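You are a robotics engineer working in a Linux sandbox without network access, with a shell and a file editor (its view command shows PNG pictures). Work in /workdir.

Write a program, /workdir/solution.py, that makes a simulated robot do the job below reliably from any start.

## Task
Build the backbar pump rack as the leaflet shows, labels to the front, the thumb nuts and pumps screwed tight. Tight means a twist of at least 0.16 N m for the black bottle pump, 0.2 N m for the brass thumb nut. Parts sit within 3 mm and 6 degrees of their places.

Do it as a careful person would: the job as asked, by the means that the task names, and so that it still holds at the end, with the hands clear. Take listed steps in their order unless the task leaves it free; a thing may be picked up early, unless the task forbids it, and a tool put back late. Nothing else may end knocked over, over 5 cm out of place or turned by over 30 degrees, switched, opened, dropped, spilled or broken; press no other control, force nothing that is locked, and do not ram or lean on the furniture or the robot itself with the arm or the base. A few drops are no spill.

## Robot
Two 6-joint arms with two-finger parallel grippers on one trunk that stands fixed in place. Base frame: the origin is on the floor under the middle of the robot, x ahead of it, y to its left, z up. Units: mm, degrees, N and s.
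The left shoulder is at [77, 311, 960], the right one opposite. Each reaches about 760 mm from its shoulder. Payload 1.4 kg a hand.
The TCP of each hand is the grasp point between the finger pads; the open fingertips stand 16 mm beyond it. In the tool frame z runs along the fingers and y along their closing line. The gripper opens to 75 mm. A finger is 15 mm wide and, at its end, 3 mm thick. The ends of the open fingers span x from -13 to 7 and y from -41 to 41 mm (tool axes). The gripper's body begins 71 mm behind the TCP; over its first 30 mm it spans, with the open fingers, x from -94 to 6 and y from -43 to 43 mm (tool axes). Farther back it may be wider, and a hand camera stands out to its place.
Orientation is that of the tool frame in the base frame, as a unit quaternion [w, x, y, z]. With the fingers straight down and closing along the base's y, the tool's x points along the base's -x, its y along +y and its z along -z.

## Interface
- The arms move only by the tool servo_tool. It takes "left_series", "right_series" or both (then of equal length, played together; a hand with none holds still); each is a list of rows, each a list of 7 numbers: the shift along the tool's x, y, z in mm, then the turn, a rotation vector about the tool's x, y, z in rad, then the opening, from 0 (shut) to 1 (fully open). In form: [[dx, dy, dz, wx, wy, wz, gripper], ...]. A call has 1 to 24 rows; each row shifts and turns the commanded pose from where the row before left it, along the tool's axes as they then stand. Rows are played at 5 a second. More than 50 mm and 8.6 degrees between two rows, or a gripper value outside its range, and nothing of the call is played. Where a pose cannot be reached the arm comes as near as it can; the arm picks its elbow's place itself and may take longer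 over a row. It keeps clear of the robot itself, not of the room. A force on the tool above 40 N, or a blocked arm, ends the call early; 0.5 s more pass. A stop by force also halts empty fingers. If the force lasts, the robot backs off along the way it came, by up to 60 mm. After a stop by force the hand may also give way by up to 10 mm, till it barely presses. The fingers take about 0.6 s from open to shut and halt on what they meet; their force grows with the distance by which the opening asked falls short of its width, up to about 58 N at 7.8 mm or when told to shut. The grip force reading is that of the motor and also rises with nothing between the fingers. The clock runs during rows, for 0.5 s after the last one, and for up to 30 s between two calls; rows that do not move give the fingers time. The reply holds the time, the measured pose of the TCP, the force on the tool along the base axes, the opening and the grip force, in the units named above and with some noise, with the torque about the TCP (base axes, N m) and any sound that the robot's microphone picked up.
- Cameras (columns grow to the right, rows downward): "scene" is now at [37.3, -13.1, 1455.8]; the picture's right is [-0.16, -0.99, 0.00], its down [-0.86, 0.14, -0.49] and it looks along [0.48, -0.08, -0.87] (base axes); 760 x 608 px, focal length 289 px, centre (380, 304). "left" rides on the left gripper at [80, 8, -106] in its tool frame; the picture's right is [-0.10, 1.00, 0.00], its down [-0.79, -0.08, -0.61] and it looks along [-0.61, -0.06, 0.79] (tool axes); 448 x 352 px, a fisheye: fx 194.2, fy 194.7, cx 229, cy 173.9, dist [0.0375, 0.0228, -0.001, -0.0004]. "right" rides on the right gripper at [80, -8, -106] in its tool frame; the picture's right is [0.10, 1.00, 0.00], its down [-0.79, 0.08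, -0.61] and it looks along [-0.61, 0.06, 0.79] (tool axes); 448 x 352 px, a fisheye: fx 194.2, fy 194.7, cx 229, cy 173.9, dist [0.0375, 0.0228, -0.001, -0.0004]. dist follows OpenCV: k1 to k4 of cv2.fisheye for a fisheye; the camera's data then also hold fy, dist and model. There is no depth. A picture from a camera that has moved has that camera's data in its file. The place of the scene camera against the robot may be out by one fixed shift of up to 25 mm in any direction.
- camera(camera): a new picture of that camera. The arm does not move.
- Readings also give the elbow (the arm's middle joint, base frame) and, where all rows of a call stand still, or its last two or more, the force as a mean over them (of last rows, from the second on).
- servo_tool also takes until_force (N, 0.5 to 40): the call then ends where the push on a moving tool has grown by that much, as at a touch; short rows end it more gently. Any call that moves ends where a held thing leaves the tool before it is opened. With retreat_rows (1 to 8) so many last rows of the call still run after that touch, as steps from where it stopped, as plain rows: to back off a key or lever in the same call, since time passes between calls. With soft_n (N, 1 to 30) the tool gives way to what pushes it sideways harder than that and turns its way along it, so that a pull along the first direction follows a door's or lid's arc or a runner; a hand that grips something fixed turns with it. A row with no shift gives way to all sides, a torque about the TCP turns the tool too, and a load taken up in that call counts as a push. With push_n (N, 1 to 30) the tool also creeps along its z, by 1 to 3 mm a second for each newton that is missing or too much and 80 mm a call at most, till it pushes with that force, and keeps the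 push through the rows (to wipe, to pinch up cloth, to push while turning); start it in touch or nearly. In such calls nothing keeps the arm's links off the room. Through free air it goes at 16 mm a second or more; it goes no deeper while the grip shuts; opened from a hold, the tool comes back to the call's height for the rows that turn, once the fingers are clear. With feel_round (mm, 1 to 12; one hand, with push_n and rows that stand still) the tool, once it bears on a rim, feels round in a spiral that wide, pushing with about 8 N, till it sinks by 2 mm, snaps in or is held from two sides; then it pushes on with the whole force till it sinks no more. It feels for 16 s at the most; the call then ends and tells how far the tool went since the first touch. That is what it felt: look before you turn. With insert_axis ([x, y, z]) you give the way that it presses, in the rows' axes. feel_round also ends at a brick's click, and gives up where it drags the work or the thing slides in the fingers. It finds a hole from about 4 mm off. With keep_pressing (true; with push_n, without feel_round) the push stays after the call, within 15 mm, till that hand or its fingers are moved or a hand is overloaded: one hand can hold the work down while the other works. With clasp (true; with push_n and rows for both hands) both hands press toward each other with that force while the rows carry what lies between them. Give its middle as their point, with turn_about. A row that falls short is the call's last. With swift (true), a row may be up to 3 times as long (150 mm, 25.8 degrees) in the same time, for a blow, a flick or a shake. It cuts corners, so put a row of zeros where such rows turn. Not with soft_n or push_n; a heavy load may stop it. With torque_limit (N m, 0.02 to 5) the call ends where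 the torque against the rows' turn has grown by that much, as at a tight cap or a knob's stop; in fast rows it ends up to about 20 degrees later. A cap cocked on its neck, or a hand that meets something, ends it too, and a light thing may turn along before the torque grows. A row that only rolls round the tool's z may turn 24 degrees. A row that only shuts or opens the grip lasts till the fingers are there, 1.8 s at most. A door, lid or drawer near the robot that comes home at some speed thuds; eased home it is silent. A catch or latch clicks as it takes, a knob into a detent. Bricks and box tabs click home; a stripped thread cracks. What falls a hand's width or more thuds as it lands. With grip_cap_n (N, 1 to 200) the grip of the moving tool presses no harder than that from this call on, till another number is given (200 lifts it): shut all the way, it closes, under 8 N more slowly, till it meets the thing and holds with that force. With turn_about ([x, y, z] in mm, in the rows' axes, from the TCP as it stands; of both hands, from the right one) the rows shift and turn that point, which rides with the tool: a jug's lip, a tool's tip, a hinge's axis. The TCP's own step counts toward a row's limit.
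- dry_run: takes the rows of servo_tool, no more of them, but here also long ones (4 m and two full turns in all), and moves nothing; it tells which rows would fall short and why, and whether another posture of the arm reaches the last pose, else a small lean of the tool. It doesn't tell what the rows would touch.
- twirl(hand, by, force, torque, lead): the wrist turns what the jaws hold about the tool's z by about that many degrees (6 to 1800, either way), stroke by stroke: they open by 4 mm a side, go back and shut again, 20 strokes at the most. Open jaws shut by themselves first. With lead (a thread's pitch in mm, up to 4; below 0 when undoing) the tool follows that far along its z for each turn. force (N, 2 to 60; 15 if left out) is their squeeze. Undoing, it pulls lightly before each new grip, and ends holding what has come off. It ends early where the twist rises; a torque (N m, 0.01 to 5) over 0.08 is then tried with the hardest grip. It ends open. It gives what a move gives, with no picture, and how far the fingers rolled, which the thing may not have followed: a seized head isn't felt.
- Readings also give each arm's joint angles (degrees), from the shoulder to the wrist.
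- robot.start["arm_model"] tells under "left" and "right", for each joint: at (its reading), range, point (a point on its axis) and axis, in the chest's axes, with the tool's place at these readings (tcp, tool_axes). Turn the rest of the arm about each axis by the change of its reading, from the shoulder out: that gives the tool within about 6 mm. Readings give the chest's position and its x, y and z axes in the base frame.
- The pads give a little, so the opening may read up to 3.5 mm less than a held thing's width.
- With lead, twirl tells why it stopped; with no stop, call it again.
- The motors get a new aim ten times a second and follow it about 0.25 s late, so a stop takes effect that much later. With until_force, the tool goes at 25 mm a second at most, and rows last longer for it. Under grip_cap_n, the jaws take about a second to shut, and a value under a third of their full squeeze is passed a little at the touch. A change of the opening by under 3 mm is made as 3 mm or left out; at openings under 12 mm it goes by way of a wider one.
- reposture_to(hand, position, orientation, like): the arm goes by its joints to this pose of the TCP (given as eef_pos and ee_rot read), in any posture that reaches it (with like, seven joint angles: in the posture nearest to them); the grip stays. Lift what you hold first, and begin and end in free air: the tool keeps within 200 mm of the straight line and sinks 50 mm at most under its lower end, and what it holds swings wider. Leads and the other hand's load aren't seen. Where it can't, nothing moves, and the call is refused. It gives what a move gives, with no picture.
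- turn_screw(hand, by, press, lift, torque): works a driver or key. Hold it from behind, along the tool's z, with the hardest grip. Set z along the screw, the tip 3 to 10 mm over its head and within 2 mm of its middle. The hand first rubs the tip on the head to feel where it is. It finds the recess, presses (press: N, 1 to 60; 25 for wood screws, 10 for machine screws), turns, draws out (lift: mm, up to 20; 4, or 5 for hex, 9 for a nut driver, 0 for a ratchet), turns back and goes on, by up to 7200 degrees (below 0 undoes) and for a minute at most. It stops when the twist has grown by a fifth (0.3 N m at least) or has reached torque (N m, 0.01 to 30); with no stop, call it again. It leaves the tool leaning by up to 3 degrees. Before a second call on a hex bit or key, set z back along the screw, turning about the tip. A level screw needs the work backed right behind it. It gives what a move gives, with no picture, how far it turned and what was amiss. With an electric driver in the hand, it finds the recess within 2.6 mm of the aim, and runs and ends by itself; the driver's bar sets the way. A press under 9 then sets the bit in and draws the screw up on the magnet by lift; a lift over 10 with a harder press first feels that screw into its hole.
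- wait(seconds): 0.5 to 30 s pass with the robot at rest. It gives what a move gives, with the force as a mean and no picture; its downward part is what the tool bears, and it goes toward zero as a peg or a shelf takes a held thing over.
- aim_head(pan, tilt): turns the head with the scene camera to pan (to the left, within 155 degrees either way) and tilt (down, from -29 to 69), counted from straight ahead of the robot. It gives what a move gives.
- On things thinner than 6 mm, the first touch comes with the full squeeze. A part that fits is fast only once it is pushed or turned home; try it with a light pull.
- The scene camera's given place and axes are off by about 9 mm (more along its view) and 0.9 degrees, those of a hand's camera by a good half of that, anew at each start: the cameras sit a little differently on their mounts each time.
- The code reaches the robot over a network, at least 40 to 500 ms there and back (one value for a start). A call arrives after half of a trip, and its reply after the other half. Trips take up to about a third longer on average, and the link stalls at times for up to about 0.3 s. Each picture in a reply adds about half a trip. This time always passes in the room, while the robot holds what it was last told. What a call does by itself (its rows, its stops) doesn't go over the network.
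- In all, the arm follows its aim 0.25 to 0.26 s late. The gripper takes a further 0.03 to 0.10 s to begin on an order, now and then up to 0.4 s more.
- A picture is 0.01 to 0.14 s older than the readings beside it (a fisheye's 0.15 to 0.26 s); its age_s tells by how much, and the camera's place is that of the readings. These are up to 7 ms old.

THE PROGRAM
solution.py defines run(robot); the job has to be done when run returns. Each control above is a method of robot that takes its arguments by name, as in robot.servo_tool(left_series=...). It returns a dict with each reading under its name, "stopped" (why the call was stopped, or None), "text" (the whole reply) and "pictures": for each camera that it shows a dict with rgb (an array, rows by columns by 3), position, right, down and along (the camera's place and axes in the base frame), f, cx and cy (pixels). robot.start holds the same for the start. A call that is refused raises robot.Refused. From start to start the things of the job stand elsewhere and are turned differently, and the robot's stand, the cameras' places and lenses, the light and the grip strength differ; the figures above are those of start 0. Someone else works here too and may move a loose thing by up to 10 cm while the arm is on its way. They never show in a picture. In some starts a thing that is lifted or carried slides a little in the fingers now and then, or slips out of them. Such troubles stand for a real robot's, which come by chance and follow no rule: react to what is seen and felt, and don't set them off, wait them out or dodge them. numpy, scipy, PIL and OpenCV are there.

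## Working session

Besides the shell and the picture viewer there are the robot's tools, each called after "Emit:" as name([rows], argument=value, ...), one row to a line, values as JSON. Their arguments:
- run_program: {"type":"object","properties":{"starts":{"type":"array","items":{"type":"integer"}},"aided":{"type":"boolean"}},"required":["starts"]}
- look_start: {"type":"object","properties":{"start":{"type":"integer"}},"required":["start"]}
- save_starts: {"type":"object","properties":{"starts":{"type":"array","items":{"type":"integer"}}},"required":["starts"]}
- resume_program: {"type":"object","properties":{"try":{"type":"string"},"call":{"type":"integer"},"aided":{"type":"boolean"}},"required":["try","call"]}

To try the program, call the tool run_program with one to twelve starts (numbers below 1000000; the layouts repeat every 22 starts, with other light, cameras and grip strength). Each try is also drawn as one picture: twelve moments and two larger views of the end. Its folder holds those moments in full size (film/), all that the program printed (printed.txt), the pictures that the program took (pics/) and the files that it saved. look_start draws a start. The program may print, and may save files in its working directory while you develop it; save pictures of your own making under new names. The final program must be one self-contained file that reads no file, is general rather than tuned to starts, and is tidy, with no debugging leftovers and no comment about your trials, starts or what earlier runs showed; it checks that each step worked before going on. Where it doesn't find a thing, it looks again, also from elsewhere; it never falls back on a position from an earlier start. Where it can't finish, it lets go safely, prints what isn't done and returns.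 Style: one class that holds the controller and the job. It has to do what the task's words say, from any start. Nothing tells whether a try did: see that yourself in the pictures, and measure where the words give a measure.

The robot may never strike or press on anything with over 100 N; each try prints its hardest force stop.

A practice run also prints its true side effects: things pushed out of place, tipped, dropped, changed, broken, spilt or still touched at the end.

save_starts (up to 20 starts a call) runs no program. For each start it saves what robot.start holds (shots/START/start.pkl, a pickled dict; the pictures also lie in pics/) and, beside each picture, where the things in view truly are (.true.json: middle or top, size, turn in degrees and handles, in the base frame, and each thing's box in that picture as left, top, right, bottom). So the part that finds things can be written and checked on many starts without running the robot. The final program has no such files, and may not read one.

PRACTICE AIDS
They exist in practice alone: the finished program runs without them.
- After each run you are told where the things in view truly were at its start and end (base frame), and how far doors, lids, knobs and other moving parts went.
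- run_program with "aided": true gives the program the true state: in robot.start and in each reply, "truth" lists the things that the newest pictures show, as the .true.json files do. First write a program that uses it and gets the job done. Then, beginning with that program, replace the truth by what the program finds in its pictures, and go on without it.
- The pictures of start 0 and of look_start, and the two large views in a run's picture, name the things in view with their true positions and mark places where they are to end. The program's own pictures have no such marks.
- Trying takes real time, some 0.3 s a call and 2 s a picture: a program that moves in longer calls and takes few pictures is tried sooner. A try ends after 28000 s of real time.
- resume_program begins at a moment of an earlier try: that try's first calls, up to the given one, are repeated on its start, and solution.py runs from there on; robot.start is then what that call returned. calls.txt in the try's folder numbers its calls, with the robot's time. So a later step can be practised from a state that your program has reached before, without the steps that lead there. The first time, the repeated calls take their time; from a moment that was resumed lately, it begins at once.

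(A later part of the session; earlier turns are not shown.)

```bash
cd /workdir; cat src/45_grips.py src/40_fitting.py
```

```text
# ------------------------------------------------------------------ how parts are handled

PAD = np.array([0, 0, 8.0])  # the middle of the fingers' pads; a tilted finger ends about 10 lower
TILTS, ALL_TILTS, ROUND = np.r_[-25, np.arange(15, 86, 5.0)], np.arange(-180, 180, 10.0), np.arange(-180, 180, 7.5)


# A point of a part for the middle of the pads, the azimuths of the tool, the part's width there, how much
# wider the fingers open, a penalty, by how much the whole hand leans about the part's y, and how far the
# pads go past the point.
Hold = collections.namedtuple("Hold", "point azimuths width play penalty lean past", defaults=(0, 0, 0))


class Handling:
    """The grips for a kind of part, and the heights by which it is taken and put.

    lift takes the part clear of where it lies, depth is the way from the mouth of its place to its seat, and
    slack its room in that mouth. over is the height of what else it passes above the mouth, tail how far it
    reaches below its origin, fall how far above its seat it may be let go, and aside how far it has to be
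    drawn back for the camera to see past it. short is by how much it is aimed short of its place, and
    slide how far it may slide in the fingers. A part with a thread has a torque, a pitch and so many turns.
    One that stands has to be upright before it is taken to its place; one that topples can't be left upright.
    relay is the handling by which it is left somewhere for a new grip, upright or in one of its other rests.
    twins are the turns that leave its outline as it is.
    """

    def __init__(self, shape, holds, lift, depth, slack, force, tilt=42, stands=True, over=0.0, tail=0.0,
                 topples=False, fall=4.0, aside=0.0, short=0.4, slide=7.0, torque=None, pitch=0, turns=0, relay_holds=(), rests=(), twins=()):
        self.shape, self.lift, self.depth, self.slack, self.force, self.stands = SHAPES[shape], lift, depth, slack, force, stands
        self.over, self.tail, self.fall, self.aside, self.short, self.slide = over, tail, fall, aside, short, slide
        self.torque, self.pitch, self.turns, self.topples = torque, pitch, turns, topples
        self.rests, self.twins = np.array([np.eye(4), *rests]), np.array([np.eye(4), *twins])
        relay = self.relay = copy.copy(self)
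        relay.depth, relay.over, relay.slack, relay.fall, relay.torque = 0, 0, 2, 7, None
        self.set_grips(holds, TILTS, ((TILTS - tilt) / 17) ** 2)
        relay.set_grips([hold._replace(azimuths=[a for a in hold.azimuths if a % 15 == 0]) for hold in (*holds, *relay_holds)],
                        ALL_TILTS, np.minimum(((ALL_TILTS - tilt) / 17) ** 2, 4))

    def set_grips(self, holds, tilts, costs):
        rows = np.array([(*hold.point, azimuth, tilt, cost, *hold[2:])
                         for hold in holds for azimuth in hold.azimuths for tilt, cost in zip(tilts, costs)])
        x, y, z, azimuths, tilts, costs, self.widths, plays, penalties, leans, past = rows.T
        self.grips = shift(x, y, z) @ turn(1, leans) @ turn(2, azimuths) @ shift(past) @ pointing(0, tilts) @ shift(*-PAD)
        self.openings, self.penalties = self.widths + plays, penalties + costs

    def closing(self):
        """For each grip, whether the gripper keeps clear of the part till it closes."""
        def gap(grip, opening):
            gripper = Part("gripper", gripper_shape(round(opening)), np.eye(4))
            return clearance([gripper], [grip], [Part("load", self.shape, np.eye(4))], floor=False)[0]

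        return np.array([gap(grip, width + 4) > 0.5 and gap(grip, opening) > 0.5
                         for grip, width, opening in zip(self.grips, self.widths, self.openings)])

    def from_above(self, pose):
        """For each grip, whether it can close on the part at a pose, from above and with a fairly level closing line."""
        back, across, along = (pose[2, :3] @ self.grips[:, :3, :3]).T
        return self.closing & (back < 0.75) & (np.abs(across) < 0.85) & (along < 0)

    def rise(self, pose):
        """How far up the part has to go from a pose to be free."""
        return self.lift + self.tail * upright(pose)


def lying(height, middle, rolls):
    """Rests with a part's axis level at a height, rolled about it."""
    return shift(z=height) @ turn(1, 90) @ turn(2, np.array(rolls, float)) @ shift(z=-middle)


def flipped(height, *axes):
    return [shift(z=height / 2) @ turn(axis, 180) @ shift(z=-height / 2) for axis in axes]


ALONG, SQUARE = (-90, 90), (-180, -90, 0, 90)
HANDLING = {
    "bottle": Handling("green bottle", [Hold((0, 0, 112), ROUND, 23, 22, past=4), Hold((0, 0, 112), ROUND, 23, 9, 6, past=4)],
                       30, BLOCK_TOP - BASE_TOP, 1.5, 45, fall=8, rests=lying(23.2, 58, SQUARE), twins=[turn(2, 90)],
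                       relay_holds=[Hold((0, 0, z), SQUARE, 46.4, play, abs(z - 55) / 8 - play / 3 - past / 3, past=past)
                                    for z in (20, 40, 60, 80) for play, past in ((9, 2), (18, 2), (9, -13))]
                       + [Hold((0, 0, 112), ROUND, 23, 9, 10, past=-3)]),
    "keeper": Handling("keeper", [Hold((0, y, z - abs(lean) / 7), ALONG, 40, 12, abs(y) / 25 + abs(lean) / 10 + 3 * (z - 7.2), lean)
                                  for y in (-108, -36, 0, 36, 108) for lean in (-15, -8, 0, 8, 15) for z in (7.2, 11)[:1 + (lean == 0)]],
                       25, STUD_TOP - POST_TOP, 1.1, 50, tilt=35, stands=False,
                       over=BASE_TOP + NECK_TOP - STUD_TOP, fall=7, aside=65, twins=flipped(PLATE, 1)),
    "nut": Handling("nut", [Hold((0, 0, 12.5), ROUND, 25.5, 16)], 25, STUD_TOP - POST_TOP - PLATE, 1.0, 50, stands=False,
                    short=1.1, slide=3.5, torque=0.32, pitch=1, turns=6.3, rests=[*flipped(13, 1), *lying(12.7, 9, ROUND[::4])],
                    relay_holds=[Hold((0, 0, z), ROUND, 25.5, play, 5 - play / 3) for z in (1.9, 9) for play in (7, 14)]),
    "pump": Handling("pump", [Hold((0, 0, 13.2), ROUND, 32, 16)], 12, NECK_TOP - COLLAR_SEAT, 1.2, 45, stands=False, tail=TUBE,
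                     short=0.7, torque=0.27, pitch=3, turns=3, rests=lying(16, -10, (-120, 120)),
                     relay_holds=[Hold((0, 0, 13.2), ROUND, 32, 7, 4), Hold((0, 0, 38), ROUND, 22.6, 12, 4)]
                     + [Hold((0, 0, z), ROUND, 4.6, 14, 4) for z in (-40, -80)]),
    "pan": Handling("pan", [Hold((0, side * 98.5, 14.7), (0, 180), 2.5, 9, 3) for side in (-1, 1)]
                    + [Hold((side * 23.2, y, 14.7), ALONG, 2.5, 9, abs(y) / 40) for side in (-1, 1) for y in (-60, -30, 0, 30, 60)]
                    + [Hold((0, y, 14.7), ALONG, 49, 9, abs(y) / 40 - 2) for y in (-70, -40, 0, 40, 70)], 25, 9, 1.7, 40,
                    fall=3, twins=flipped(15.6, 1)),
    "grate": Handling("grate", [Hold((0, 0, 22.5), ROUND, 12.4, 16)], 25, 13.6, 1.7, 40),
    "tag": Handling("green tag", [Hold((0, 0, 27), (0, 180), 50, 12), Hold((0, 0, 27), ALONG, 5, 12, 5),
                                  Hold((0, 0, 27), (0, 180), 50, 12, 6, past=-7.6)],
                    25, RAIL_TOP - BASE_TOP, 0.8, 25, stands=False, topples=True, rests=lying(2.3, 18, (0, 180)), twins=flipped(36, 0),
                    relay_holds=[Hold((x, 0, z), (0, 180), 50, 12, 1) for x in (-8.7, 0, 8.7) for z in (12, 24)]
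                    + [Hold((x, y, 18), ALONG, 36, 12, 2, 90) for x in (-8.7, 8.7) for y in (-12, 12)]),
}
# How much a part has to stand out by its colour where only some of its edges are seen.
VIVID = {"bottle": 0.25, "keeper": 1.0, "nut": 0.35, "pump": 0.2, "pan": 1.0, "grate": 0.1, "tag": 0.1}


def kind_of(name):
    return next(kind for kind in HANDLING if kind in name)


FIRST_TWIST = 45.0  # by which a thread is started
RELAY_COST = 6.0  # what one more change of grip takes from a plan's worth
GRAZING_COST = 20.0  # and what it takes if a finger may brush something
STEP = 7.5  # between the grips round a part
RAISED = shift(z=8)  # open fingers go round a part this much higher, over its neighbours
JITTER = (0.25, 0.25, 0.25, 0.05, 0.05, 0.05)  # how far one picture's camera may be from where it is reckoned
PLAY = (0.3, 0.3, 0.1, 0.05, 0.05, 0.15)  # how far a part may have shifted in the rack since the last picture
Plan = collections.namedtuple("Plan", "name hand grip width opening goal worth")


def copy_of(part):
    return Part(part.name, part.shape, part.pose)


def landing_spots(how):
    """Where to try a part, ahead of and beside the middle of its place, the likeliest first.

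    The camera judges distance worst, and a part that is pressed on a rim slides ahead by itself.
    """
    spots = grid(1.3 * np.arange(-3, 4), 1.0 * np.arange(-2, 3)) * max(how.slack, 1)
    spots = spots[np.argsort(np.linalg.norm(spots / [2.1, 1], axis=1) + 0.01 * spots[:, 0])]
    return np.r_[spots[:1], spots[:5], spots[:21]] - [how.short, 0]


def nozzle_zone(tool):
    """The angles from straight ahead between which a pump's nozzle is in the way of a closing finger."""
    return 1.37 * (180 - lean_of(tool)) - 14, 150


def first_grip(tools, pump):
    """The first of some tool poses, but for the last, at which the fingers close clear of a pump's nozzle."""
    ahead, (low, high) = (inverse(pump) @ tools[:-1])[:, :3, 2], nozzle_zone(tools[0])
    angle = np.abs(np.degrees(np.arctan2(ahead[:, 1], -ahead[:, 0])))
    return np.minimum(angle - low, high - angle).clip(0).argmin()


def assembly_steps():
    """For each step of the leaflet: the like parts that will do, the part that takes one, and its seats on that."""
    row, any_way = list(zip(COLOURS, (PITCH, 0, -PITCH))), turn(2, np.arange(0, 360, 30))
    rolled = np.concatenate([shift(POCKET_X, 0, POST_TOP + roll / 4) @ turn(1, -roll) @ EITHER_WAY for roll in (0, 6)])
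    return [*(([f"{colour} bottle"], "rack", shift(POCKET_X, y, BASE_TOP) @ EITHER_WAY) for colour, y in row),
            (["keeper"], "rack", rolled),
            *((["nut 1", "nut 2"], "rack", shift(POCKET_X, y, POST_TOP + PLATE) @ any_way) for y in (POST_Y, -POST_Y)),
            *((["pump 1", "pump 2", "pump 3"], f"{COLOURS[i]} bottle", shift(z=COLLAR_SEAT)[None]) for i in (2, 1, 0)),
            (["pan"], "rack", shift(PAN_X, 0, BASE_TOP) @ EITHER_WAY),
            (["grate"], "pan", shift(z=2) @ EITHER_WAY),
            *(([f"{colour} tag"], "rack", shift(SLOT_X, y, BASE_TOP) @ EITHER_WAY) for colour, y in row)]


# ------------------------------------------------------------------ fitting shapes to pictures

BLOOM = 0.58  # pixels by which a bright face eats into a black one


def ramp(value, start, end):
    return np.clip((value - start) / (end - start), 0, 1)


def likeness(rgb, colour):
    """How well pixels go with a colour, from 0 to 1."""
    red, green, blue = np.moveaxis(np.log(rgb.astype(np.float32) + 6), -1, 0)
    warm, cool = red - green, blue - green
    if colour == "purple":
        return ramp(cool, -0.05, 0.25) * ramp(warm, 0.08, 0.22)
    if colour == "green":
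        return ramp(warm, 0.0, -0.25) * ramp(cool, -0.1, -0.25)
    if colour == "orange":
        lit = ramp(np.exp(red) - np.exp(blue), 105, 135) * ramp(np.exp(red) - np.exp(green), 40, 58)
        return np.maximum(lit, ramp(warm - cool, 0.72, 1.0) * ramp(warm, 0.27, 0.35))
    if colour == "tan":
        return ramp(warm - cool, 0.4, 0.68)
    if colour == "brass":
        return np.maximum(ramp(cool + 1.5 * warm, -0.1, -0.3) * ramp(warm, -0.15, -0.05), 0.5 * ramp(green, 5.4, 5.5))
    if colour == "wood":
        return ramp(warm - cool, 0.25, 0.45)
    grey = ramp(np.hypot(warm, cool), 0.3, 0.17)
    if colour == "black":
        return ramp(green, 4.9, 4.4) * np.maximum(grey, ramp(green, 4.1, 3.6))
    return grey * (ramp(green, 4.3, 4.9) if colour == "white" else ramp(green, 3.7, 4.2))


def hidden(points, eye, planes, own=False):
    """Whether solids lie between points and the eye; own solids don't hide what lies in them."""
    if not len(planes) or not len(points):
        return np.zeros(len(points), bool)
    flat = planes.reshape(-1, 4).astype(np.float32)
    outside = points.astype(np.float32) @ flat[:, :3].T - flat[:, 3]
    rate = unit(eye - points).astype(np.float32) @ flat[:, :3].T
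    meet = (-outside / np.where(np.abs(rate) < 1e-6, 1e-6, rate)).reshape(len(points), *planes.shape[:2])
    entering = (rate <= -1e-6).reshape(meet.shape)
    enter, leave = np.where(entering, meet, -1e6).max(2), np.where(entering, 1e6, meet).min(2)
    distance = np.linalg.norm(eye - points, axis=1, keepdims=True)
    return np.any((enter < leave) & ((enter if own else leave) > 0.8) & (enter < distance) & (leave < distance), 1)


def contour(part, view, blockers):
    """The part's edges that the view should show: points, pixels, outward pixel normals, pixels per mm."""
    samples, eye = part.shape.samples, view.pose[:3, 3]
    direction, face, other = (samples[:, i:i + 3] @ part.pose[:3, :3].T for i in (3, 6, 9))
    axis, radius = apply(part.pose, samples[:, :3]), samples[:, 12]
    out = unit(np.cross(direction, eye - axis))
    out *= np.where(np.sum(out * (face * (radius[:, None] >= 0) + other), 1, keepdims=True) < 0, -1, 1)
    facing = [np.sum(f * unit(eye - axis - radius[:, None] * f), 1) for f in (face, other)]
    shows = np.select([radius > 0, radius < 0], [facing[0] * facing[1] <= 0, facing[0] > 0.25], np.maximum(*facing) > 0.05)
    slope = np.clip(radius / np.linalg.norm(np.cross(direction, eye - axis), axis=1), 0, 0.9)[:, None]
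    toward = unit(eye - axis - direction * np.sum(direction * (eye - axis), 1, keepdims=True))
    points = axis + radius[:, None] * (out * np.sqrt(1 - slope ** 2) + toward * slope)
    pixels = view.project(points)
    index = np.flatnonzero(shows & view.inside(pixels))
    index = index[~hidden(points[index], eye, part.planes(-0.3), own=True)]
    others = [b.planes(-0.3) for b in blockers if b is not part] + [view.blind]
    index = index[~hidden(points[index], eye, np.concatenate(others))]
    points, pixels = points[index], pixels[index]
    motion = np.stack([view.project(points + 0.05 * e) - pixels for e in np.eye(3)], -1) / 0.05
    along = np.einsum("nij,nj->ni", motion, direction[index])
    normal = unit(along[:, ::-1] * [1, -1])
    gain = np.einsum("ni,nij->nj", normal, motion)
    sign = np.where(np.sum(gain * out[index], 1, keepdims=True) < 0, -1, 1)
    return index, points, pixels, normal * sign, gain * sign


def edge_strength(view, pixels, normal, reach, colour):
    """How much of an edge there is at half-pixel steps across each sample."""
    steps = np.arange(-2 * reach - 4, 2 * reach + 5)[None, :, None] / 2
    across = (pixels[:, None] + steps * normal[:, None]).astype(np.float32)
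    along = (normal[:, None, ::-1] * [1, -1]).astype(np.float32)
    rgb = view.rgb.astype(np.float32)
    profile = sum(cv2.remap(rgb, across + k * along, None, cv2.INTER_CUBIC, borderMode=cv2.BORDER_REPLICATE)
                  for k in (-1.1, 0, 1.1)).clip(0) / 3
    slope = 2 * np.sqrt(np.mean(ndimage.gaussian_filter1d(profile, 1.1, axis=1, order=1) ** 2, 2))[:, 4:-4]
    peak = np.ones(slope.shape, bool)
    peak[:, [0, -1]] = False
    peak[:, 1:-1] = (slope[:, 1:-1] >= slope[:, :-2]) & (slope[:, 1:-1] > slope[:, 2:])
    before, after = np.roll(slope, 1, 1), np.roll(slope, -1, 1)
    place = steps[:, 4:-4, 0] + 0.25 * (before - after) / np.minimum(before + after - 2 * slope, -1e-6)
    light = profile.mean(2) + 1
    place += BLOOM * (light[:, 7:-1] - light[:, 1:-7]) / (light[:, 7:-1] + light[:, 1:-7])
    gate = likeness(profile, "tan" if colour == "orange" else colour) if colour else np.ones(light.shape)
    gate = (0.15 + 0.85 * np.maximum(gate[:, 1:-7], gate[:, 2:-6])) * view.inside(across[:, 4:-4])
    return np.where(peak, place, 0), peak * gate * slope ** 2 / (slope ** 2 + 7 ** 2) * (slope > 2.5)


def fit(loose, parts, views, blockers=(), rounds=3):
    """Moves what is loose till the parts' edges lie on those in the views.

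    loose lists groups as (parts or views, the frame they move in, spread of that twist).
    Gives for each part the share and the number of its samples that were found.
    """
    spread = np.concatenate([group[2] for group in loose]) + 1e-4
    state, random = np.zeros(len(spread)), np.random.default_rng(0)
    for stage in range(rounds):
        sights = [(part, view, *contour(part, view, list(parts) + list(blockers))) for part in parts for view in views]
        sights = [s for s in sights if len(s[2])]
        if not sights:
            return np.zeros((2, len(parts)))
        slope = np.concatenate([np.hstack([
            (any(part is m for m in members) - any(view is m for m in members))
            * np.c_[gain @ frame[:3, :3], np.radians(np.cross(points - frame[:3, 3], gain)) @ frame[:3, :3]]
            for members, frame, _ in loose]) for part, view, _, points, _, _, gain in sights])
        width = np.percentile(np.linalg.norm(slope * spread, axis=1), 80) if stage == 0 else 0
        reach = int(np.clip(2.5 * width + 3, 3 if stage > 1 else 5, 40))
        place, strength = map(np.concatenate, zip(*[
            edge_strength(view, pixels, normal, reach, part.shape.colour) for part, view, _, _, pixels, normal, _ in sights]))
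        step = search(slope, strength, spread, width, random) if width > 0.8 else np.zeros(len(spread))
        for blur in (1.2, 1.0, 0.8, 0.6, 0.5, 0.5):
            miss = place - (slope @ step)[:, None]
            belief = strength * np.exp(-0.5 * (miss / blur) ** 2)
            best = belief.argmax(1)[:, None]
            weight, miss = (np.take_along_axis(a, best, 1)[:, 0] for a in (belief, miss))
            normal = slope.T @ (weight[:, None] * slope) + np.diag(spread ** -2)
            step += np.linalg.solve(normal, slope.T @ (weight * miss) - (state + step) / spread ** 2)
        state += step
        for (members, frame, _), twist in zip(loose, step.reshape(-1, 6)):
            for member in members:
                member.pose = frame @ from_twist(twist) @ inverse(frame) @ member.pose
    owner = np.concatenate([np.full(len(s[2]), [p is s[0] for p in parts].index(True)) for s in sights])
    found = np.bincount(owner, (strength * (np.abs(place - (slope @ step)[:, None]) < 0.9)).max(1), len(parts))
    return found / np.maximum(np.bincount(owner, minlength=len(parts)), 1), found


def search(slope, strength, spread, width, random):
    """The step that puts most samples on edges, by drawing ever closer round the best so far."""
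    rows = random.permutation(len(slope))[:400]
    slope, strength, middle = slope[rows], strength[rows], strength.shape[1] // 2
    steps, scale = random.normal(size=(1500, len(spread))) * spread, 1.0
    while True:
        blur = max(0.7, 0.3 * width * scale)
        table = strength.copy()
        for k in range(1, int(5 * blur)):
            near = strength[:, k:], strength[:, :-k]
            for into, source in zip((table[:, :-k], table[:, k:]), near):
                np.maximum(into, source * np.exp(-0.125 * (k / blur) ** 2), out=into)
        table[:, [0, -1]] = table.mean(1, keepdims=True)
        column = np.clip(np.rint(2 * steps @ slope.T).astype(int) + middle, 0, 2 * middle)
        score = table[np.arange(len(rows)), column].sum(1) - np.sum((steps / spread) ** 2, 1) * len(rows) / 400
        best = steps[np.argsort(-score)[:25]]
        if width * scale < 0.5:
            return best[0]
        scale *= 0.55
        steps = np.r_[best, np.repeat(best, 24, 0) + random.normal(size=(600, len(spread))) * spread * scale * 0.5]


@functools.cache
def template(shape):
    """Points within a shape, and points in a band round it, by which to know it from above."""
    if shape is SHAPES["rack"]:
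        along, across = np.linspace(-128, 128, 14), np.linspace(-68, 68, 7)
        return grid(across, along, 8), np.r_[grid(across, (-146, 146), 8), grid((-88, 110), along, 8)]
    if shape is SHAPES["leaflet"]:
        tip, heights = turn(1, LEAFLET_LEAN), (30, 90, 150, 280)
        return (apply(tip, grid(0, np.linspace(-198, 198, 9), heights)),
                apply(tip, np.r_[grid(0, (-224, 224), heights), grid(0, np.linspace(-198, 198, 6), 325)]))
    random = np.random.default_rng(0)
    bounds = shape.bounds[shape.bounds[:, 1, 2] > 1]
    low, high = bounds[:, 0].min(0), bounds[:, 1].max(0)
    flat = high[2] < 30
    points = random.uniform(low - [10, 10, 0], high + [10, 10, 0], (6000, 3))
    points[:, 2] = min(high[2], 12) - 1 if flat else np.clip(np.round(points[:, 2] / 15) * 15, 15, high[2] - 4)
    outside = (points @ shape.solids[..., :3].transpose(0, 2, 1) - shape.solids[:, None, :, 3]).max(2).min(0)
    within = np.all((points[:, :2] > low[:2]) & (points[:, :2] < high[:2]), 1)
    return points[within if flat else outside < 0][:80], points[~within & (outside > 3)][:80]


def guesses(views, shape, height, known, middle, reach, yaws, count=4, cell=4):
    """The likeliest upright poses of a shape at a height, by its colour in what the known parts leave of the views."""
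    inner, outer = (points + height * Z for points in template(shape))
    margin = int(np.linalg.norm(np.r_[inner, outer][:, :2], axis=1).max() / cell) + 2
    size = (2 * np.asarray(reach) / cell).astype(int) + 1
    xs, ys = (middle[i] - reach[i] + cell * np.arange(-margin, size[i] + margin) for i in (0, 1))
    masks = [(likeness(view.rgb, shape.colour), view.open_sight(known)) for view in views]

    @functools.cache
    def level(z):
        cells = np.stack(np.broadcast_arrays(xs[:, None], ys, z), -1).astype(np.float32)
        total, weights = 0.01, 0.1
        for view, (like, clear) in zip(views, masks):
            pixels = view.project(cells).astype(np.float32)
            weight = cv2.remap(clear, pixels, None, cv2.INTER_NEAREST) * 1e5 / np.sum((cells - view.pose[:3, 3]) ** 2, -1)
            total, weights = total + weight * cv2.remap(like, pixels, None, cv2.INTER_LINEAR), weights + weight
        return (total / weights).astype(np.float32)

    def mean_at(points):
        cells = np.rint(points[:, :2] / cell).astype(int) + margin
        return sum(level(round(z))[i:i + size[0], j:j + size[1]] for (i, j), z in zip(cells, points[:, 2])) / len(points)

    score = np.array([mean_at(apply(turn(2, yaw), inner)) - mean_at(apply(turn(2, yaw), outer)) for yaw in yaws])
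    found, apart = [], int(24 / cell)
    for _ in range(count):
        k, i, j = np.unravel_index(score.argmax(), score.shape)
        found.append((score[k, i, j], flat_pose(xs[i + margin], ys[j + margin], height, yaws[k])))
        score[:, max(i - apart, 0):i + apart + 1, max(j - apart, 0):j + apart + 1] = -1
    return found
```

```bash
cd /workdir; cat src/50_control.py src/30_shapes.py
```

```text
# ------------------------------------------------------------------ the robot

TABLE_HEIGHT = 740.0
PARKED = np.array([-60.0, 0, 88, 80, 90, 0])
WRIST_TINT = np.array([1.035, 1, 0.937])
# Where each hand takes its first pictures: bearing from the rack's, distance, height, azimuth, tilt, roll.
TOUR = ((45, 250, 270, -15, 5, 0), (38, 370, 270, -50, 35, 20), (28, 460, 280, -50, 50, -15),
        (12, 445, 300, 10, 55, 25), (5, 340, 270, 35, 20, -20), (-14, 330, 260, 35, 10, 25),
        (-7, 490, 270, 55, 45, 0), (6, 510, 250, 0, 35, -25), (20, 330, 330, -20, 40, 0))
# By how much a hand may be lifted and drawn back on its way.
DETOURS = ((30, 0), (70, 0), (120, 0), (170, 0), (30, 50), (80, 60), (140, 60), (200, 70), (150, 140), (260, 150))


class Trouble(Exception):
    """A step that did not work; it may be tried again."""


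class Stopped(Trouble):
    """A move that the robot has ended early."""


class Friction:
    """Learns by how much an arm's joints trail their commands, and which way each last moved."""

    def __init__(self):
        self.edges, self.heading = FRICTION.copy(), np.zeros(6)

    def lead(self, side):
        """The command's lead for joints on the verge of going back (side -1) or forth (1), or in between."""
        return self.edges[0] + (side + 1) / 2 * (self.edges[1] - self.edges[0])

    def side(self, trailing):
        return np.clip(2 * (trailing - self.edges[0]) / np.maximum(self.edges[1] - self.edges[0], 0.2) - 1, -1, 1)

    def learn(self, trailing, moving):
        miss = np.clip(trailing - self.lead(self.heading), -0.6, 0.6) * moving
        self.edges = self.edges + miss * (0.2 + np.outer([-0.1, 0.1], self.heading))
        middle = (self.edges - FRICTION).mean(0)
        self.edges = FRICTION + middle.clip(-1.1, 1.1) + (self.edges - FRICTION - middle).clip(-0.35, 0.35)

    def centre(self):
        """Forgets most of what was learnt of an error in the command."""
        self.edges = self.edges - 0.7 * (self.edges - FRICTION).mean(0)


class RackBuilder:
    """Poses are in the rack's frame, with z = 0 on the table, once the survey has found the rack."""

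    def __init__(self, robot):
        self.robot, self.reply = robot, robot.start
        self.aim = {hand: self.read_pose(hand) for hand in SIDE}
        self.opening = dict.fromkeys(SIDE, OPEN)
        self.base = {hand: shift(z=-TABLE_HEIGHT) for hand in SIDE}
        self.zeros = {hand: np.zeros(6) for hand in SIDE}
        self.mount = {hand: inverse(self.aim[hand]) @ View(robot.start["pictures"][hand]).pose for hand in SIDE}
        self.friction, self.balance = {hand: Friction() for hand in SIDE}, dict.fromkeys(SIDE, 1.0)
        self.parts, self.held, self.built = {}, dict.fromkeys(SIDE), ["rack"]
        self.tried, self.lost, self.wanted, self.area = [], {}, None, None

    # -------------------------------------------------------------- where the hands are

    def read_pose(self, hand):
        pose = shift(*self.reply[f"{hand}_eef_pos"])
        pose[:3, :3] = Rotation.from_quat(self.reply[f"{hand}_ee_rot"], scalar_first=True).as_matrix()
        return pose

    def gap(self, hand):
        return self.reply[f"{hand}_opening"]

    def read_joints(self, hand):
        """The joint angles that agree best with the readings of both the joints and the pose."""
        joints, read = np.delete(self.reply[f"{hand}_joint angles"], 2), self.read_pose(hand)
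        pose = forward(hand, joints)
        slope, miss = jacobian(hand, joints, pose[:3, 3]), np.r_[read[:3, 3] - pose[:3, 3], to_twist(read @ inverse(pose))[3:]]
        return joints + np.linalg.solve(slope.T @ slope + np.eye(6), slope.T @ miss)

    def trailing(self, hand):
        return solve_arm(hand, self.aim[hand])[0] - self.read_joints(hand)

    def link_angles(self, hand):
        """Joint readings with bending and backlash added, but without the errors of the joints' zeros."""
        joints = self.read_joints(hand)
        return joints + sag(hand, joints) - BACKLASH * self.friction[hand].heading

    def joints(self, hand):
        return self.link_angles(hand) + self.zeros[hand]

    def tool(self, hand, joints=None):
        return self.base[hand] @ forward(hand, self.joints(hand) if joints is None else joints)

    def reach(self, hand, poses):
        """Joint angles for poses of the tool, and how much the arm has to spare there."""
        joints, spare = solve_arm(hand, inverse(self.base[hand]) @ poses)
        read = joints - self.zeros[hand]
        return joints, np.minimum(spare, 2 * np.minimum(read - JOINT_MIN, JOINT_MAX - read).min(-1))

    def look(self, hand):
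        view = View(self.robot.camera(camera=hand)["pictures"][hand], hand)
        view.joints, view.opening, view.mount = self.link_angles(hand), self.gap(hand), self.mount[hand]
        view.pose = self.tool(hand) @ view.mount
        view.tint(self.balance[hand])
        return view

    # -------------------------------------------------------------- moving

    def play(self, hand, aims, openings=None, **options):
        """Sends commanded poses, one a row, with the opening in mm for each; tells whether all were within reach."""
        openings = np.broadcast_to(self.opening[hand] if openings is None else openings, len(aims))
        rows, stretch, reached = [], 3 if options.get("swift") else 1, True
        for aim, opening in zip(aims, openings):
            for pose in between(self.aim[hand], aim, 48 * stretch, 8.3 * stretch):
                twist = to_twist(inverse(self.aim[hand]) @ pose)
                twist *= np.abs(twist * [1, 1, 1, 10, 10, 10]).max() > 0.08  # only a row of zeros waits for the fingers
                step, spin = twist[:3].round(1), np.radians(twist[3:]).round(4)  # as fine as the robot takes them
                rows.append([*step.tolist(), *spin.tolist(), float(np.clip(opening / OPEN, 0, 1))])
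                self.aim[hand] = self.aim[hand] @ from_twist(np.r_[step, np.degrees(spin)])
        for i in range(0, len(rows), 24):
            try:
                self.reply = self.robot.servo_tool(**{f"{hand}_series": rows[i:i + 24]}, **options)
            except self.robot.Refused as refusal:
                self.resync(hand)
                raise Trouble(f"a move of the {hand} arm was refused: {refusal}") from None
            self.opening[hand] = OPEN * rows[i:i + 24][-1][6]
            reached &= "out of reach" not in self.reply["text"]
            if self.reply["stopped"]:
                reason = self.reply["stopped"]
                self.resync(hand)
                raise Stopped(f"the {hand} arm {reason}")
        if not reached:
            self.resync(hand)
        return reached

    def drive(self, hand, path, free=True, **options):
        """Takes the joints along a path of true angles, each led by its friction; free says that nothing is touched.

        A joint that is to stand still gets a command in the middle of its friction, which holds it best.
        """
        friction, read = self.friction[hand], self.read_joints(hand)
        steps = np.diff(np.r_[[self.joints(hand)], path], axis=0)
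        side = friction.side(self.trailing(hand)) * steps.any(0)
        heading, run, commands = friction.heading, np.zeros(6), []
        for joints, step in zip(path, steps):
            side, heading = (np.clip(state + step / 0.12, -1, 1) for state in (side, heading))
            run = np.clip(run + step / 0.3, -1, 1)
            commands.append(joints - self.zeros[hand] - sag(hand, joints) + BACKLASH * heading + friction.lead(side))
        free &= self.play(hand, forward(hand, np.clip(commands, JOINT_MIN - 1, JOINT_MAX + 1)), **options)
        for _ in range(3):
            if free and np.abs(self.trailing(hand)).max() > 2:  # the arm may still be on its way
                self.play(hand, [self.aim[hand]] * 2)
        moving, moved = (np.abs(run) > 0.9) & (run * side > 0.8), self.read_joints(hand) - read
        friction.heading = np.where(moving, np.sign(run), np.clip(friction.heading + moved / BACKLASH, -1, 1))
        self.note_drive(hand, path, run, side, free)
        if free and np.abs(self.trailing(hand)).max() > 3.5:
            lag = to_twist(inverse(self.read_pose(hand)) @ self.aim[hand])
            self.resync(hand)
            if np.linalg.norm(lag[:3]) > 14 or np.linalg.norm(lag[3:]) > 3.5:
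                raise Trouble(f"something holds the {hand} arm up")
        elif free and np.abs(self.trailing(hand)).max() < 2:
            friction.learn(self.trailing(hand), moving | ~steps.any(0) & (np.abs(moved) > 0.3))

    def note_drive(self, *a):
        pass

    def follow(self, hand, poses, **options):
        joints, spare = self.reach(hand, np.asarray(poses))
        if spare.min() < -5:
            raise Trouble(f"the {hand} arm can't reach that far")
        self.drive(hand, joints, **options)

    def resync(self, hand):
        """Makes the commands known again; what ends one arm's move also sets the other's command to where it is."""
        for arm in sorted(SIDE, key=lambda arm: arm == hand):
            self.friction[arm].centre()
            for lead in (self.friction[arm].lead(0) * (arm == hand), 0):
                pose = self.aim[arm] = forward(arm, np.clip(self.read_joints(arm) + lead, JOINT_MIN, JOINT_MAX))
                quaternion = Rotation.from_matrix(pose[:3, :3]).as_quat(scalar_first=True)
                with contextlib.suppress(self.robot.Refused):
                    self.reply = self.robot.reposture_to(hand=arm, position=pose[:3, 3].tolist(), orientation=quaternion.tolist())
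                    break

    def glide(self, hand, goal, step=12, **options):
        self.follow(hand, between(self.tool(hand), goal, step, 6), **options)

    def swing(self, hand, joints):
        """Goes by the joints, through air that is known to be free."""
        start = self.joints(hand)
        count = int(np.abs(joints - start).max() / 4.5) + 2
        self.drive(hand, np.linspace(start, joints, count)[1:])

    def slopes(self, hand, spot):
        """The shift of a spot (tool frame) and the turn of the tool, per degree of each joint."""
        joints = self.joints(hand)
        return np.kron(np.eye(2), self.base[hand][:3, :3]) @ jacobian(hand, joints, apply(forward(hand, joints), spot))

    def nudge(self, hand, steps):
        """Moves single joints by small steps, each with a run-up from above or from the side that it last came from."""
        way = np.where([1, 0, 0, 0, 1, 1] * (self.friction[hand].heading < 0), -1, 1)
        start = way * np.minimum(way * steps - RUN_UP, 0) * (steps != 0)
        self.drive(hand, self.joints(hand) + start + np.outer([0, 0, 0.4, 0.7, 0.88, 1], steps - start))

    def settle(self, hand, goal, spot, enough, hover=0.0, length=0.0):
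        """Trims joints till a spot (tool frame) is where the goal pose has it; gives the miss that is left.

        With hover the spot stays that high, at the place from which a dip takes it there.
        length is that of a part whose ends have to be in place too.
        """
        usual = np.array([1, 1, 0.7, 0.12, 0.12, 0.08]) + np.radians(length) * np.array([0, 0, 0, 0.1, 0, 0.5])
        for trial in range(9):
            slope, tool = self.slopes(hand, spot), self.tool(hand)
            miss = np.r_[apply(goal, spot) - apply(tool, spot), to_twist(goal @ inverse(tool))[3:]]
            rise, height = slope[2], -miss[2]
            if hover:
                slope, miss = slope - np.outer(slope[:, 1], rise / rise[1]), miss + slope[:, 1] * height / rise[1]
            weights = np.maximum(usual, np.linalg.norm(miss[3:]) > 2.8)
            error = np.linalg.norm(weights * miss)
            steps = best_steps(weights[:, None] * slope, weights * miss) * (error > enough * (1 + trial / 8))
            if hover and not -5.5 < height + rise @ steps - hover < 7:
                steps[1] = (hover - height - rise @ steps) / rise[1]
            self.say("  settle", trial, height, miss, steps)
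            if trial == 8 or not steps.any():
                return error
            self.nudge(hand, steps)

    def dip(self, hand, spot, depth):
        """Lowers a spot (tool frame) by the shoulder joint alone, or lifts it."""
        shares = np.linspace(0, 1, int(max(depth / 2.5, -depth / 5)) + 2)[1:]
        step = np.eye(6)[1] * -depth / self.slopes(hand, spot)[2, 1]
        self.drive(hand, self.joints(hand) + np.outer(shares, step), free=depth < 0)

    def set_opening(self, hand, opening, **options):
        self.play(hand, [self.aim[hand]], opening, **options)

    # -------------------------------------------------------------- keeping clear

    def obstacles(self, hand, without=()):
        other = next(h for h in SIDE if h != hand)
        away = list(without) + [self.held[hand] and self.held[hand].name]
        return ([part for name, part in self.parts.items() if name not in away]
                + [Part("other hand", gripper_shape(round(self.gap(other)), 20), self.tool(other))])

    def riding(self, hand, opening=None):
        """The gripper and what it holds, in the tool's frame."""
        opening = max(self.gap(hand), self.opening[hand]) if opening is None else opening
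        return [Part("gripper", gripper_shape(round(opening), 4), np.eye(4))] + [p for p in [self.held[hand]] if p]

    def arm_gap(self, hand, joints, obstacles):
        """The gap between the obstacles and the forearm with the link that follows it."""
        elbow, knee, wrist = (apply(self.base[hand], frame[:3, 3]) for frame in links(hand, joints)[2:5])
        points = np.r_[np.linspace(elbow, knee, 6)[2:], np.linspace(knee, wrist, 3)[1:]]
        return depth_in(points, np.concatenate([p.planes() for p in obstacles])) - 42

    def detours(self, hand, pose, extra):
        """Joint angles for the pose, for poses above it, drawn back toward the shoulder, and for so many anywhere round it."""
        back = unit((apply(self.base[hand], shoulder(hand)) - pose[:3, 3]) * [1, 1, 0])
        found, random = [self.reach(hand, pose)[0]], np.random.default_rng(0)
        moves = [(lift * Z + pull * back, np.eye(4)) for lift, pull in DETOURS]
        moves += zip(random.uniform((-1, -1, 0), 1, (extra, 3)) * random.uniform(30, 160, (extra, 1)), random_turns(random, extra, 10))
        for offset, tip in moves:
            joints, spare = self.reach(hand, shift(*offset) @ pose @ tip @ turn(1, np.array([0, -8, -16])))
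            found += list(joints[spare > 3][:1])
        return found

    def route(self, hand, goal, extra):
        """Rows of joint angles for the shortest way found to a pose that keeps clear of everything, or None."""
        moving, obstacles, start = self.riding(hand), self.obstacles(hand), self.tool(hand)
        ends = np.array([start, goal])
        room = clearance(moving, ends, obstacles)
        stops = self.detours(hand, start, extra), self.detours(hand, goal, extra)

        def length(a, b):
            return np.abs(b - a) @ [9, 8, 7, 3.5, 3, 2] / 1.8
< truncated lines 272-345 >
... landmarks(views, [f[0] for f in features], matches, tolerance)
            if len(points) < 100:
                raise Trouble("the hand cameras see too little to calibrate the arms")
            for _ in range(6):
                slope = np.c_[np.zeros((6 * count, 36)), np.eye(6 * count)]
                for i, view in enumerate(views):
                    first, *nudged = (self.camera_pose(view.hand, view.joints, state[own[view.hand]] + nudge)
                                      for nudge in np.r_[np.zeros((1, 18)), 0.01 * np.eye(18)])
                    slope[6 * i:6 * i + 6, own[view.hand]] = np.transpose([to_twist(inverse(first) @ p) for p in nudged]) / 0.01
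                normal, pull, follow = reduce_bundle(views, points, *sightings)
                step = np.linalg.solve(slope.T @ normal @ slope + np.diag(spread ** -2), slope.T @ pull - state / spread ** 2)
                state, points = state + step, follow(slope @ step)
                for view, twist in zip(views, state[36:].reshape(-1, 6)):
                    view.pose = self.camera_pose(view.hand, view.joints, state[own[view.hand]]) @ from_twist(twist)
        for hand in SIDE:
            errors = state[own[hand]]
            self.base[hand] = self.base[hand] @ shift(*shoulder(hand)) @ from_twist(errors[12:]) @ shift(*-shoulder(hand))
            self.zeros[hand], self.mount[hand] = errors[:6], self.mount[hand] @ from_twist(errors[6:12])

    def take_tour(self, hand, aside=0.0):
        """Pictures of the table from high above it, in many postures; aside turns the whole tour inward."""
        middle = apply(self.base[hand], shoulder(hand)) * [1, 1, 0]
        toward, side, views = np.degrees(np.arctan2(-middle[1], -middle[0])), SIDE[hand], []
        for bearing, distance, height, azimuth, tilt, roll in TOUR:
            pose = shift(*middle) @ turn(2, toward + side * (bearing - aside)) @ shift(distance, 0, height)
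            self.swing(hand, self.reach(hand, pose @ pointing(side * azimuth, tilt) @ turn(2, roll))[0])
            views.append(self.look(hand))
        self.swing(hand, PARKED)
        return views

# ------------------------------------------------------------------ shapes

PRINTED = -1e-6  # in place of a radius: the edge of something printed on its first face


class Shape:
    """Convex solids for hiding and bumping, and samples along the edges for fitting.

    A sample is a point, its edge's direction, the two faces that meet there and the edge's radius.
    """

    def __init__(self, colour=None):
        self.colour, self.samples, self.wires = colour, np.zeros((0, 13)), []
        self.trim = None  # a piece of another colour
        self.printed = None  # points on the print on its front and back, plain points beside them, and how much paler the print is at least
        self.solids, self.bounds, self.skin = np.zeros((0, 10, 4)), np.zeros((0, 2, 3)), np.zeros((0, 3))

    @staticmethod
    def count(length):
        return int(np.ceil(1.3 * np.sqrt(length)))

    def solid(self, corners):
        corners = np.array(corners, float)
        planes = np.unique(ConvexHull(corners).equations.round(4) * [1, 1, 1, -1] + 0.0, axis=0)
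        self.solids = np.r_[self.solids, np.resize(planes, (1, 10, 4))]
        self.bounds = np.r_[self.bounds, [[corners.min(0), corners.max(0)]]]
        touches = np.abs(corners @ planes[:, :3].T - planes[:, 3]) < 0.1
        lines = [np.linspace(corners[a], corners[b], 2 + int(np.linalg.norm(corners[a] - corners[b]) / 8))[1:-1]
                 for a, b in np.argwhere(np.triu(touches.astype(int) @ touches.T, 1) >= 2)]
        self.wires.append(np.concatenate([corners] + lines))
        self.skin = np.concatenate(self.wires)
        return self

    def block(self, *spans):
        return self.solid(list(itertools.product(*spans)))

    def prism(self, x, y, zs, radius):
        ring = apply(turn(2, np.arange(8) * 45.0 + 22.5), 1.04 * radius * X)
        return self.solid(np.r_[ring + [x, y, zs[0]], ring + [x, y, zs[1]]])

    def edge(self, points, direction, face, other, radius=0.0):
        columns = np.broadcast_arrays(points, direction, face, other)
        self.samples = np.r_[self.samples, np.c_[np.hstack(columns), np.full(len(points), radius)]]
        return self

    def line(self, start, end, face, other, radius=0.0):
        start, end = np.asarray(start, float), np.asarray(end, float)
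        count = self.count(np.linalg.norm(end - start))
        points = start + (np.arange(count)[:, None] + 0.5) / count * (end - start)
        return self.edge(points, unit(end - start), face, other, radius)

    def outline(self, *spans, radius=0.0, corner=0.0, sense=1, axes=(0, 1, 2), ends=(0, 1)):
        """Edges of a box; radius rounds them all, corner the upright ones; sense -1 makes it a recess."""
        spans = np.array(spans, float)
        for axis in axes:
            i, j = (axis + 1) % 3, (axis + 2) % 3
            rounding, short = (max(radius, corner), radius) if axis == 2 else (radius, max(radius, corner))
            for a, b in itertools.product((0, 1), repeat=2):
                if axis == 2 or (a if i == 2 else b) in ends:
                    faces = np.eye(3)[[i, j]] * [[2 * a - 1], [2 * b - 1]]
                    middle = spans[[i, j], [a, b]] @ np.abs(faces) - rounding * faces.sum(0)
                    start, end = middle + np.outer(spans[axis] + [short, -short], np.eye(3)[axis])
                    self.line(start, end, *(faces * [sense, sense, 1]), rounding)
        return self

    def box(self, *spans, **rounding):
        return self.block(*spans).outline(*spans, **rounding)

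    def recess(self, xs, ys, top):
        return self.outline(xs, ys, (top, top), sense=-1, axes=(0, 1), ends=(1,))

    def rim(self, x, y, z, radius, face=1, sense=1):
        out = apply(turn(2, np.linspace(0, 360, 2 * self.count(6 * radius), endpoint=False)), X)
        return self.edge([x, y, z] + radius * out, np.cross(Z, out), face * Z, sense * out)

    def rod(self, x, y, zs, radius, rims=(0, 1)):
        for way in (1, -1):
            self.line(*[[x, y, z] for z in zs[::way]], 0 * Z, 0 * Z, radius)
        for end in rims:
            self.rim(x, y, zs[end], radius, 2 * end - 1)
        return self.prism(x, y, zs, radius)


class Part:
    """A thing with a shape and a pose."""

    def __init__(self, name, shape, pose):
        self.name, self.shape, self.pose = name, shape, pose

    def planes(self, grown=0.0):
        planes = self.shape.solids.copy()
        planes[..., :3] = planes[..., :3] @ self.pose[:3, :3].T
        planes[..., 3] += planes[..., :3] @ self.pose[:3, 3] + grown
        return planes


def about(middle, size):
    return middle - size / 2, middle + size / 2


# The parts' frames lie under their middles, with the axes of the rack when they are in place:
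# x to the back, y to the left, z up.
COLOURS = ("purple", "orange", "green")
PITCH, POST_Y = 72.0, 123.0
POCKET_X, PAN_X, SLOT_X = 42.3, -23.0, -66.3
BASE_TOP, BLOCK_TOP, RAIL_TOP, POST_TOP, STUD_TOP = 6.9, 28.2, 18.8, 108.1, 122.0
NECK_TOP, PLATE, TUBE, COLLAR_SEAT = 122.6, 4.6, 96.0, 109.4
STAND_TOP, STAND_PITCH, REST_TOP, HOLDER_FLOOR = 103.0, 75.0, 14.0, 5.0
LEAFLET_LEAN, TABLE_SKIN = 30.0, 4.2


def rack_shape():
    shape = Shape("grey").box((-75, 75), (-135, 135), (0, BASE_TOP))
    shape.box(about(POCKET_X, 60.4), about(0, 208.2), (BASE_TOP, BLOCK_TOP))
    shape.box(about(SLOT_X + 0.2, 16.2), about(0, 207.8), (BASE_TOP, RAIL_TOP))
    for y in (-PITCH, 0, PITCH):
        shape.recess(about(POCKET_X, 49.5), about(y, 49.5), BLOCK_TOP)
        shape.recess(about(SLOT_X, 6.4), about(y, 51.3), RAIL_TOP)
    for side in (-1, 1):
        shape.rod(POCKET_X, side * POST_Y, (BASE_TOP, POST_TOP), 7, rims=(1,))
        shape.rod(POCKET_X, side * POST_Y, (POST_TOP, STUD_TOP), 2.3, rims=(1,))
        for x, y in ((28.6, 85), (-28.6, 85), (0, 104.1)):
            shape.prism(PAN_X + x, side * y, (BASE_TOP, 15.7), 2.5)
    return shape


def bottle_shape(colour):
    shape = Shape(colour).box(about(0, 46.4), about(0, 46.4), (0, 96.9), radius=3.5)
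    for side in (-1, 1):
        corners = [(side * 23.4, y, z) for y, z in ((-18, 33.5), (18, 33.5), (18, 83.8), (-18, 83.8))]
        for start, end, inward in zip(corners, corners[1:] + corners[:1], (Z, -Y, -Z, Y)):
            shape.line(start, end, side * X, inward, PRINTED)
    shape.printed = grid(-23.2, (-15, -5, 5, 15), (38, 44, 79)), grid(-23.2, (-15, -5, 5, 15), (14, 20, 26)), 0.26
    return shape.rod(0, 0, (99.3, NECK_TOP), 11.3, rims=(1,)).rim(0, 0, NECK_TOP, 9.6, sense=-1)


def tag_shape(colour):
    shape = Shape(colour).box(about(0, 4.6), about(0, 49.6), (0, 36))
    shape.printed = *(grid(-2.3, np.arange(-18, 19, 1.5), zs) for zs in ((23, 24.5, 26), (16.3, 32.5, 33))), -0.12
    return shape


def keeper_shape():
    shape = Shape("grey").box(about(0, 40), about(0, 270), (0, PLATE))
    for y, radius in ((-POST_Y, 3.4), (-PITCH, 13.2), (0, 13.2), (PITCH, 13.2), (POST_Y, 3.4)):
        shape.rim(0, y, PLATE, radius, sense=-1)
    return shape


def nut_shape():
    shape = Shape("brass").rod(0, 0, (5, 13), 12.9).rod(0, 0, (0, 5), 7, rims=(0,))
    return shape.rim(0, 0, 13, 3.05, sense=-1).rim(0, 0, 0, 3.05, face=-1, sense=-1)


def pump_shape():
    shape = Shape("black").rod(0, 0, (0, 17.8), 16).rod(0, 0, (19.5, 24.2), 9, rims=(1,))
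    shape.rod(0, 0, (24.2, 33.4), 4.5, rims=()).rod(0, 0, (33.4, 42), 11.3)
    shape.trim = Shape("white").rod(0, 0, (-TUBE, -24), 2.3, rims=()).rod(0, 0, (-10, 0), 6.1, rims=())
    return shape.box((-27.7, -11), about(0, 7.6), (35.3, 41.6), radius=1).prism(0, 0, (-TUBE, 0), 2)


def pan_shape():
    shape = Shape("black").outline(about(0, 48.6), about(0, 199), (0, 15.6), radius=1, corner=3)
    for side in (-1, 1):
        shape.block(about(side * 23, 2.6), about(0, 199), (0, 15.6))
        shape.block(about(0, 48.6), about(side * 98.2, 2.6), (0, 15.6))
    return shape.block(about(0, 46), about(0, 196), (0, 2))


def grate_shape():
    shape = Shape("grey").outline(about(0, 39.8), about(0, 187.6), (10.1, 10.1), axes=(0, 1), ends=(1,))
    return shape.block(about(0, 39.8), about(0, 187.6), (0, 10.1)).rod(0, 0, (10.1, 24.7), 6.2)


def stand_shape():
    shape = Shape("wood").box(about(0, 226), about(0, 46), (STAND_TOP - 5, STAND_TOP))
    for side in (-1, 1):
        shape.block(about(side * 109, 8), about(0, 46), (0, STAND_TOP - 5))
    return shape.block(about(0, 226), about(0, 46), (0, 6))


def rest_shape():
    shape = Shape("wood").block(about(0, 16), about(0, 186), (0, 5))
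    for side in (-1, 1):
        shape.block(about(0, 46), about(side * 100, 14), (0, REST_TOP))
    return shape


def leaflet_shape():
    shape, tip = Shape("white").outline((0, 0), about(0, 421), (3, 306), axes=(1, 2)), turn(1, LEAFLET_LEAN)
    shape.samples[:, :12] = (shape.samples[:, :12].reshape(-1, 3) @ tip[:3, :3].T).reshape(-1, 12)
    return shape.solid([(x, y, z) for x, z in ((0, 0), (153, 265), (160, 265), (160, 0)) for y in (-210, 210)])


SHAPES = {"rack": rack_shape(), "keeper": keeper_shape(), "pump": pump_shape(), "pan": pan_shape(),
          "grate": grate_shape(), "stand": stand_shape(), "leaflet": leaflet_shape(),
          "nut": nut_shape(),
          "holder": Shape("wood").box(about(0, 32), about(0, 224), (0, 16)),
          "deck": Shape().block((-95, 153), about(0, 886), (825, 862)),
          "rest": rest_shape(),
          **{f"{colour} bottle": bottle_shape(colour) for colour in COLOURS},
          **{f"{colour} tag": tag_shape(colour) for colour in COLOURS}}
TABLE = Part("table", Shape().block((-260, 380), about(0, 900), (-40, TABLE_SKIN)), np.eye(4))


@functools.lru_cache(maxsize=200)
def gripper_shape(opening, margin=0.0):
    """Fingers, body, wrist and camera in the tool's frame; all but the fingers are grown by margin."""
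    shape = Shape("black")
    sections = ((16, -4, 7, 2.5), (-12, -26, 7.5, 7), (-68, -78, 8, 29))  # z, least and most x, thickness
    for side in (-1, 1):
        for pair in (sections[:2], sections[1:]):
            shape.solid([(x, side * (opening / 2 + y), z) for z, *xs, thick in pair for x in xs for y in (0, thick)])
    grown = np.array([-margin, margin])
    shape.block((-90, -55), (-46, 46), (-66, -56))
    shape.block(*(np.array([(-94, 6), (-46, 46), (-100, -65)]) + grown))
    shape.block(*(np.array([(-75, -13), (-31, 31), (-220, -100)]) + grown))
    if margin:
        shape.block(*(np.array([(-13, 78), (-14, 14), (-130, -116)]) + grown))
        cube = list(itertools.product(*(np.array([(-12, 12), (-20, 20), (-12, 12)]) + grown)))
        shape.solid(apply(shift(87, 0, -116) @ turn(1, -37.6), cube))
    return shape


def finger_outline():
    """The silhouette of the open fingers and the wrist, as the hand's own camera sees it."""
    shape = Shape("black")
    outer = np.array([(7.15, 39.6, 14), (7.35, 44.2, -12.75), (8, 58.8, -49.7)])
    inner = np.array([(-4.85, 37.1, 13), (-16.5, 37.3, 0.95), (-51.6, 39.35, -40)])
    for side in (-1, 1):
        for corners, facing in ((outer, side), (inner, -side)):
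            for start, end in zip(corners, corners[1:]):
                shape.line(start * [1, side, 1], end * [1, side, 1], X, facing * Y)
        shape.line((7.15, side * 37.5, 13.8), (7.15, side * 38.5, 13.8), X, Z)
        shape.line(*[(-43.1, 0, z) for z in (-95, -125)[::side]], 0 * Z, 0 * Z, 28.2)
    return shape


def depth_in(points, planes):
    """The least distance of points from solids; it is negative inside one."""
    if not len(points) or not len(planes):
        return np.inf
    flat = planes.transpose(1, 0, 2).reshape(-1, 4).astype(np.float32)
    return float((flat[:, :3] @ points.T.astype(np.float32) - flat[:, 3:]).reshape(10, -1).max(0).min())


def clearance(moving, poses, obstacles, enough=25.0, floor=True):
    """For each pose of the tool, the gap between parts that ride with it and the table or the obstacles."""
    skin = np.concatenate([apply(p.pose, p.shape.skin) for p in moving])
    planes = np.concatenate([p.planes() for p in moving])
    others = np.concatenate([apply(p.pose, p.shape.skin) for p in obstacles])
    solids = np.concatenate([p.planes() for p in obstacles])
    middle = np.concatenate([apply(p.pose, p.shape.bounds.mean(1)) for p in obstacles])
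    half = np.concatenate([np.ptp(p.shape.bounds, axis=1) / 2 @ np.abs(p.pose[:3, :3]).T for p in obstacles]) + enough
    low, high, gaps = skin.min(0) - enough, skin.max(0) + enough, []
    for pose in poses:
        points, local = apply(pose, skin), apply(inverse(pose), others)
        near = np.all((middle + half > points.min(0)) & (middle - half < points.max(0)), 1)
        top = (middle + half)[near, 2].max(initial=0)
        gaps.append(min(enough, points[:, 2].min() if floor else enough, depth_in(points[points[:, 2] < top], solids[near]),
                        depth_in(local[np.all((local > low) & (local < high), 1)], planes)))
    return np.array(gaps)
```

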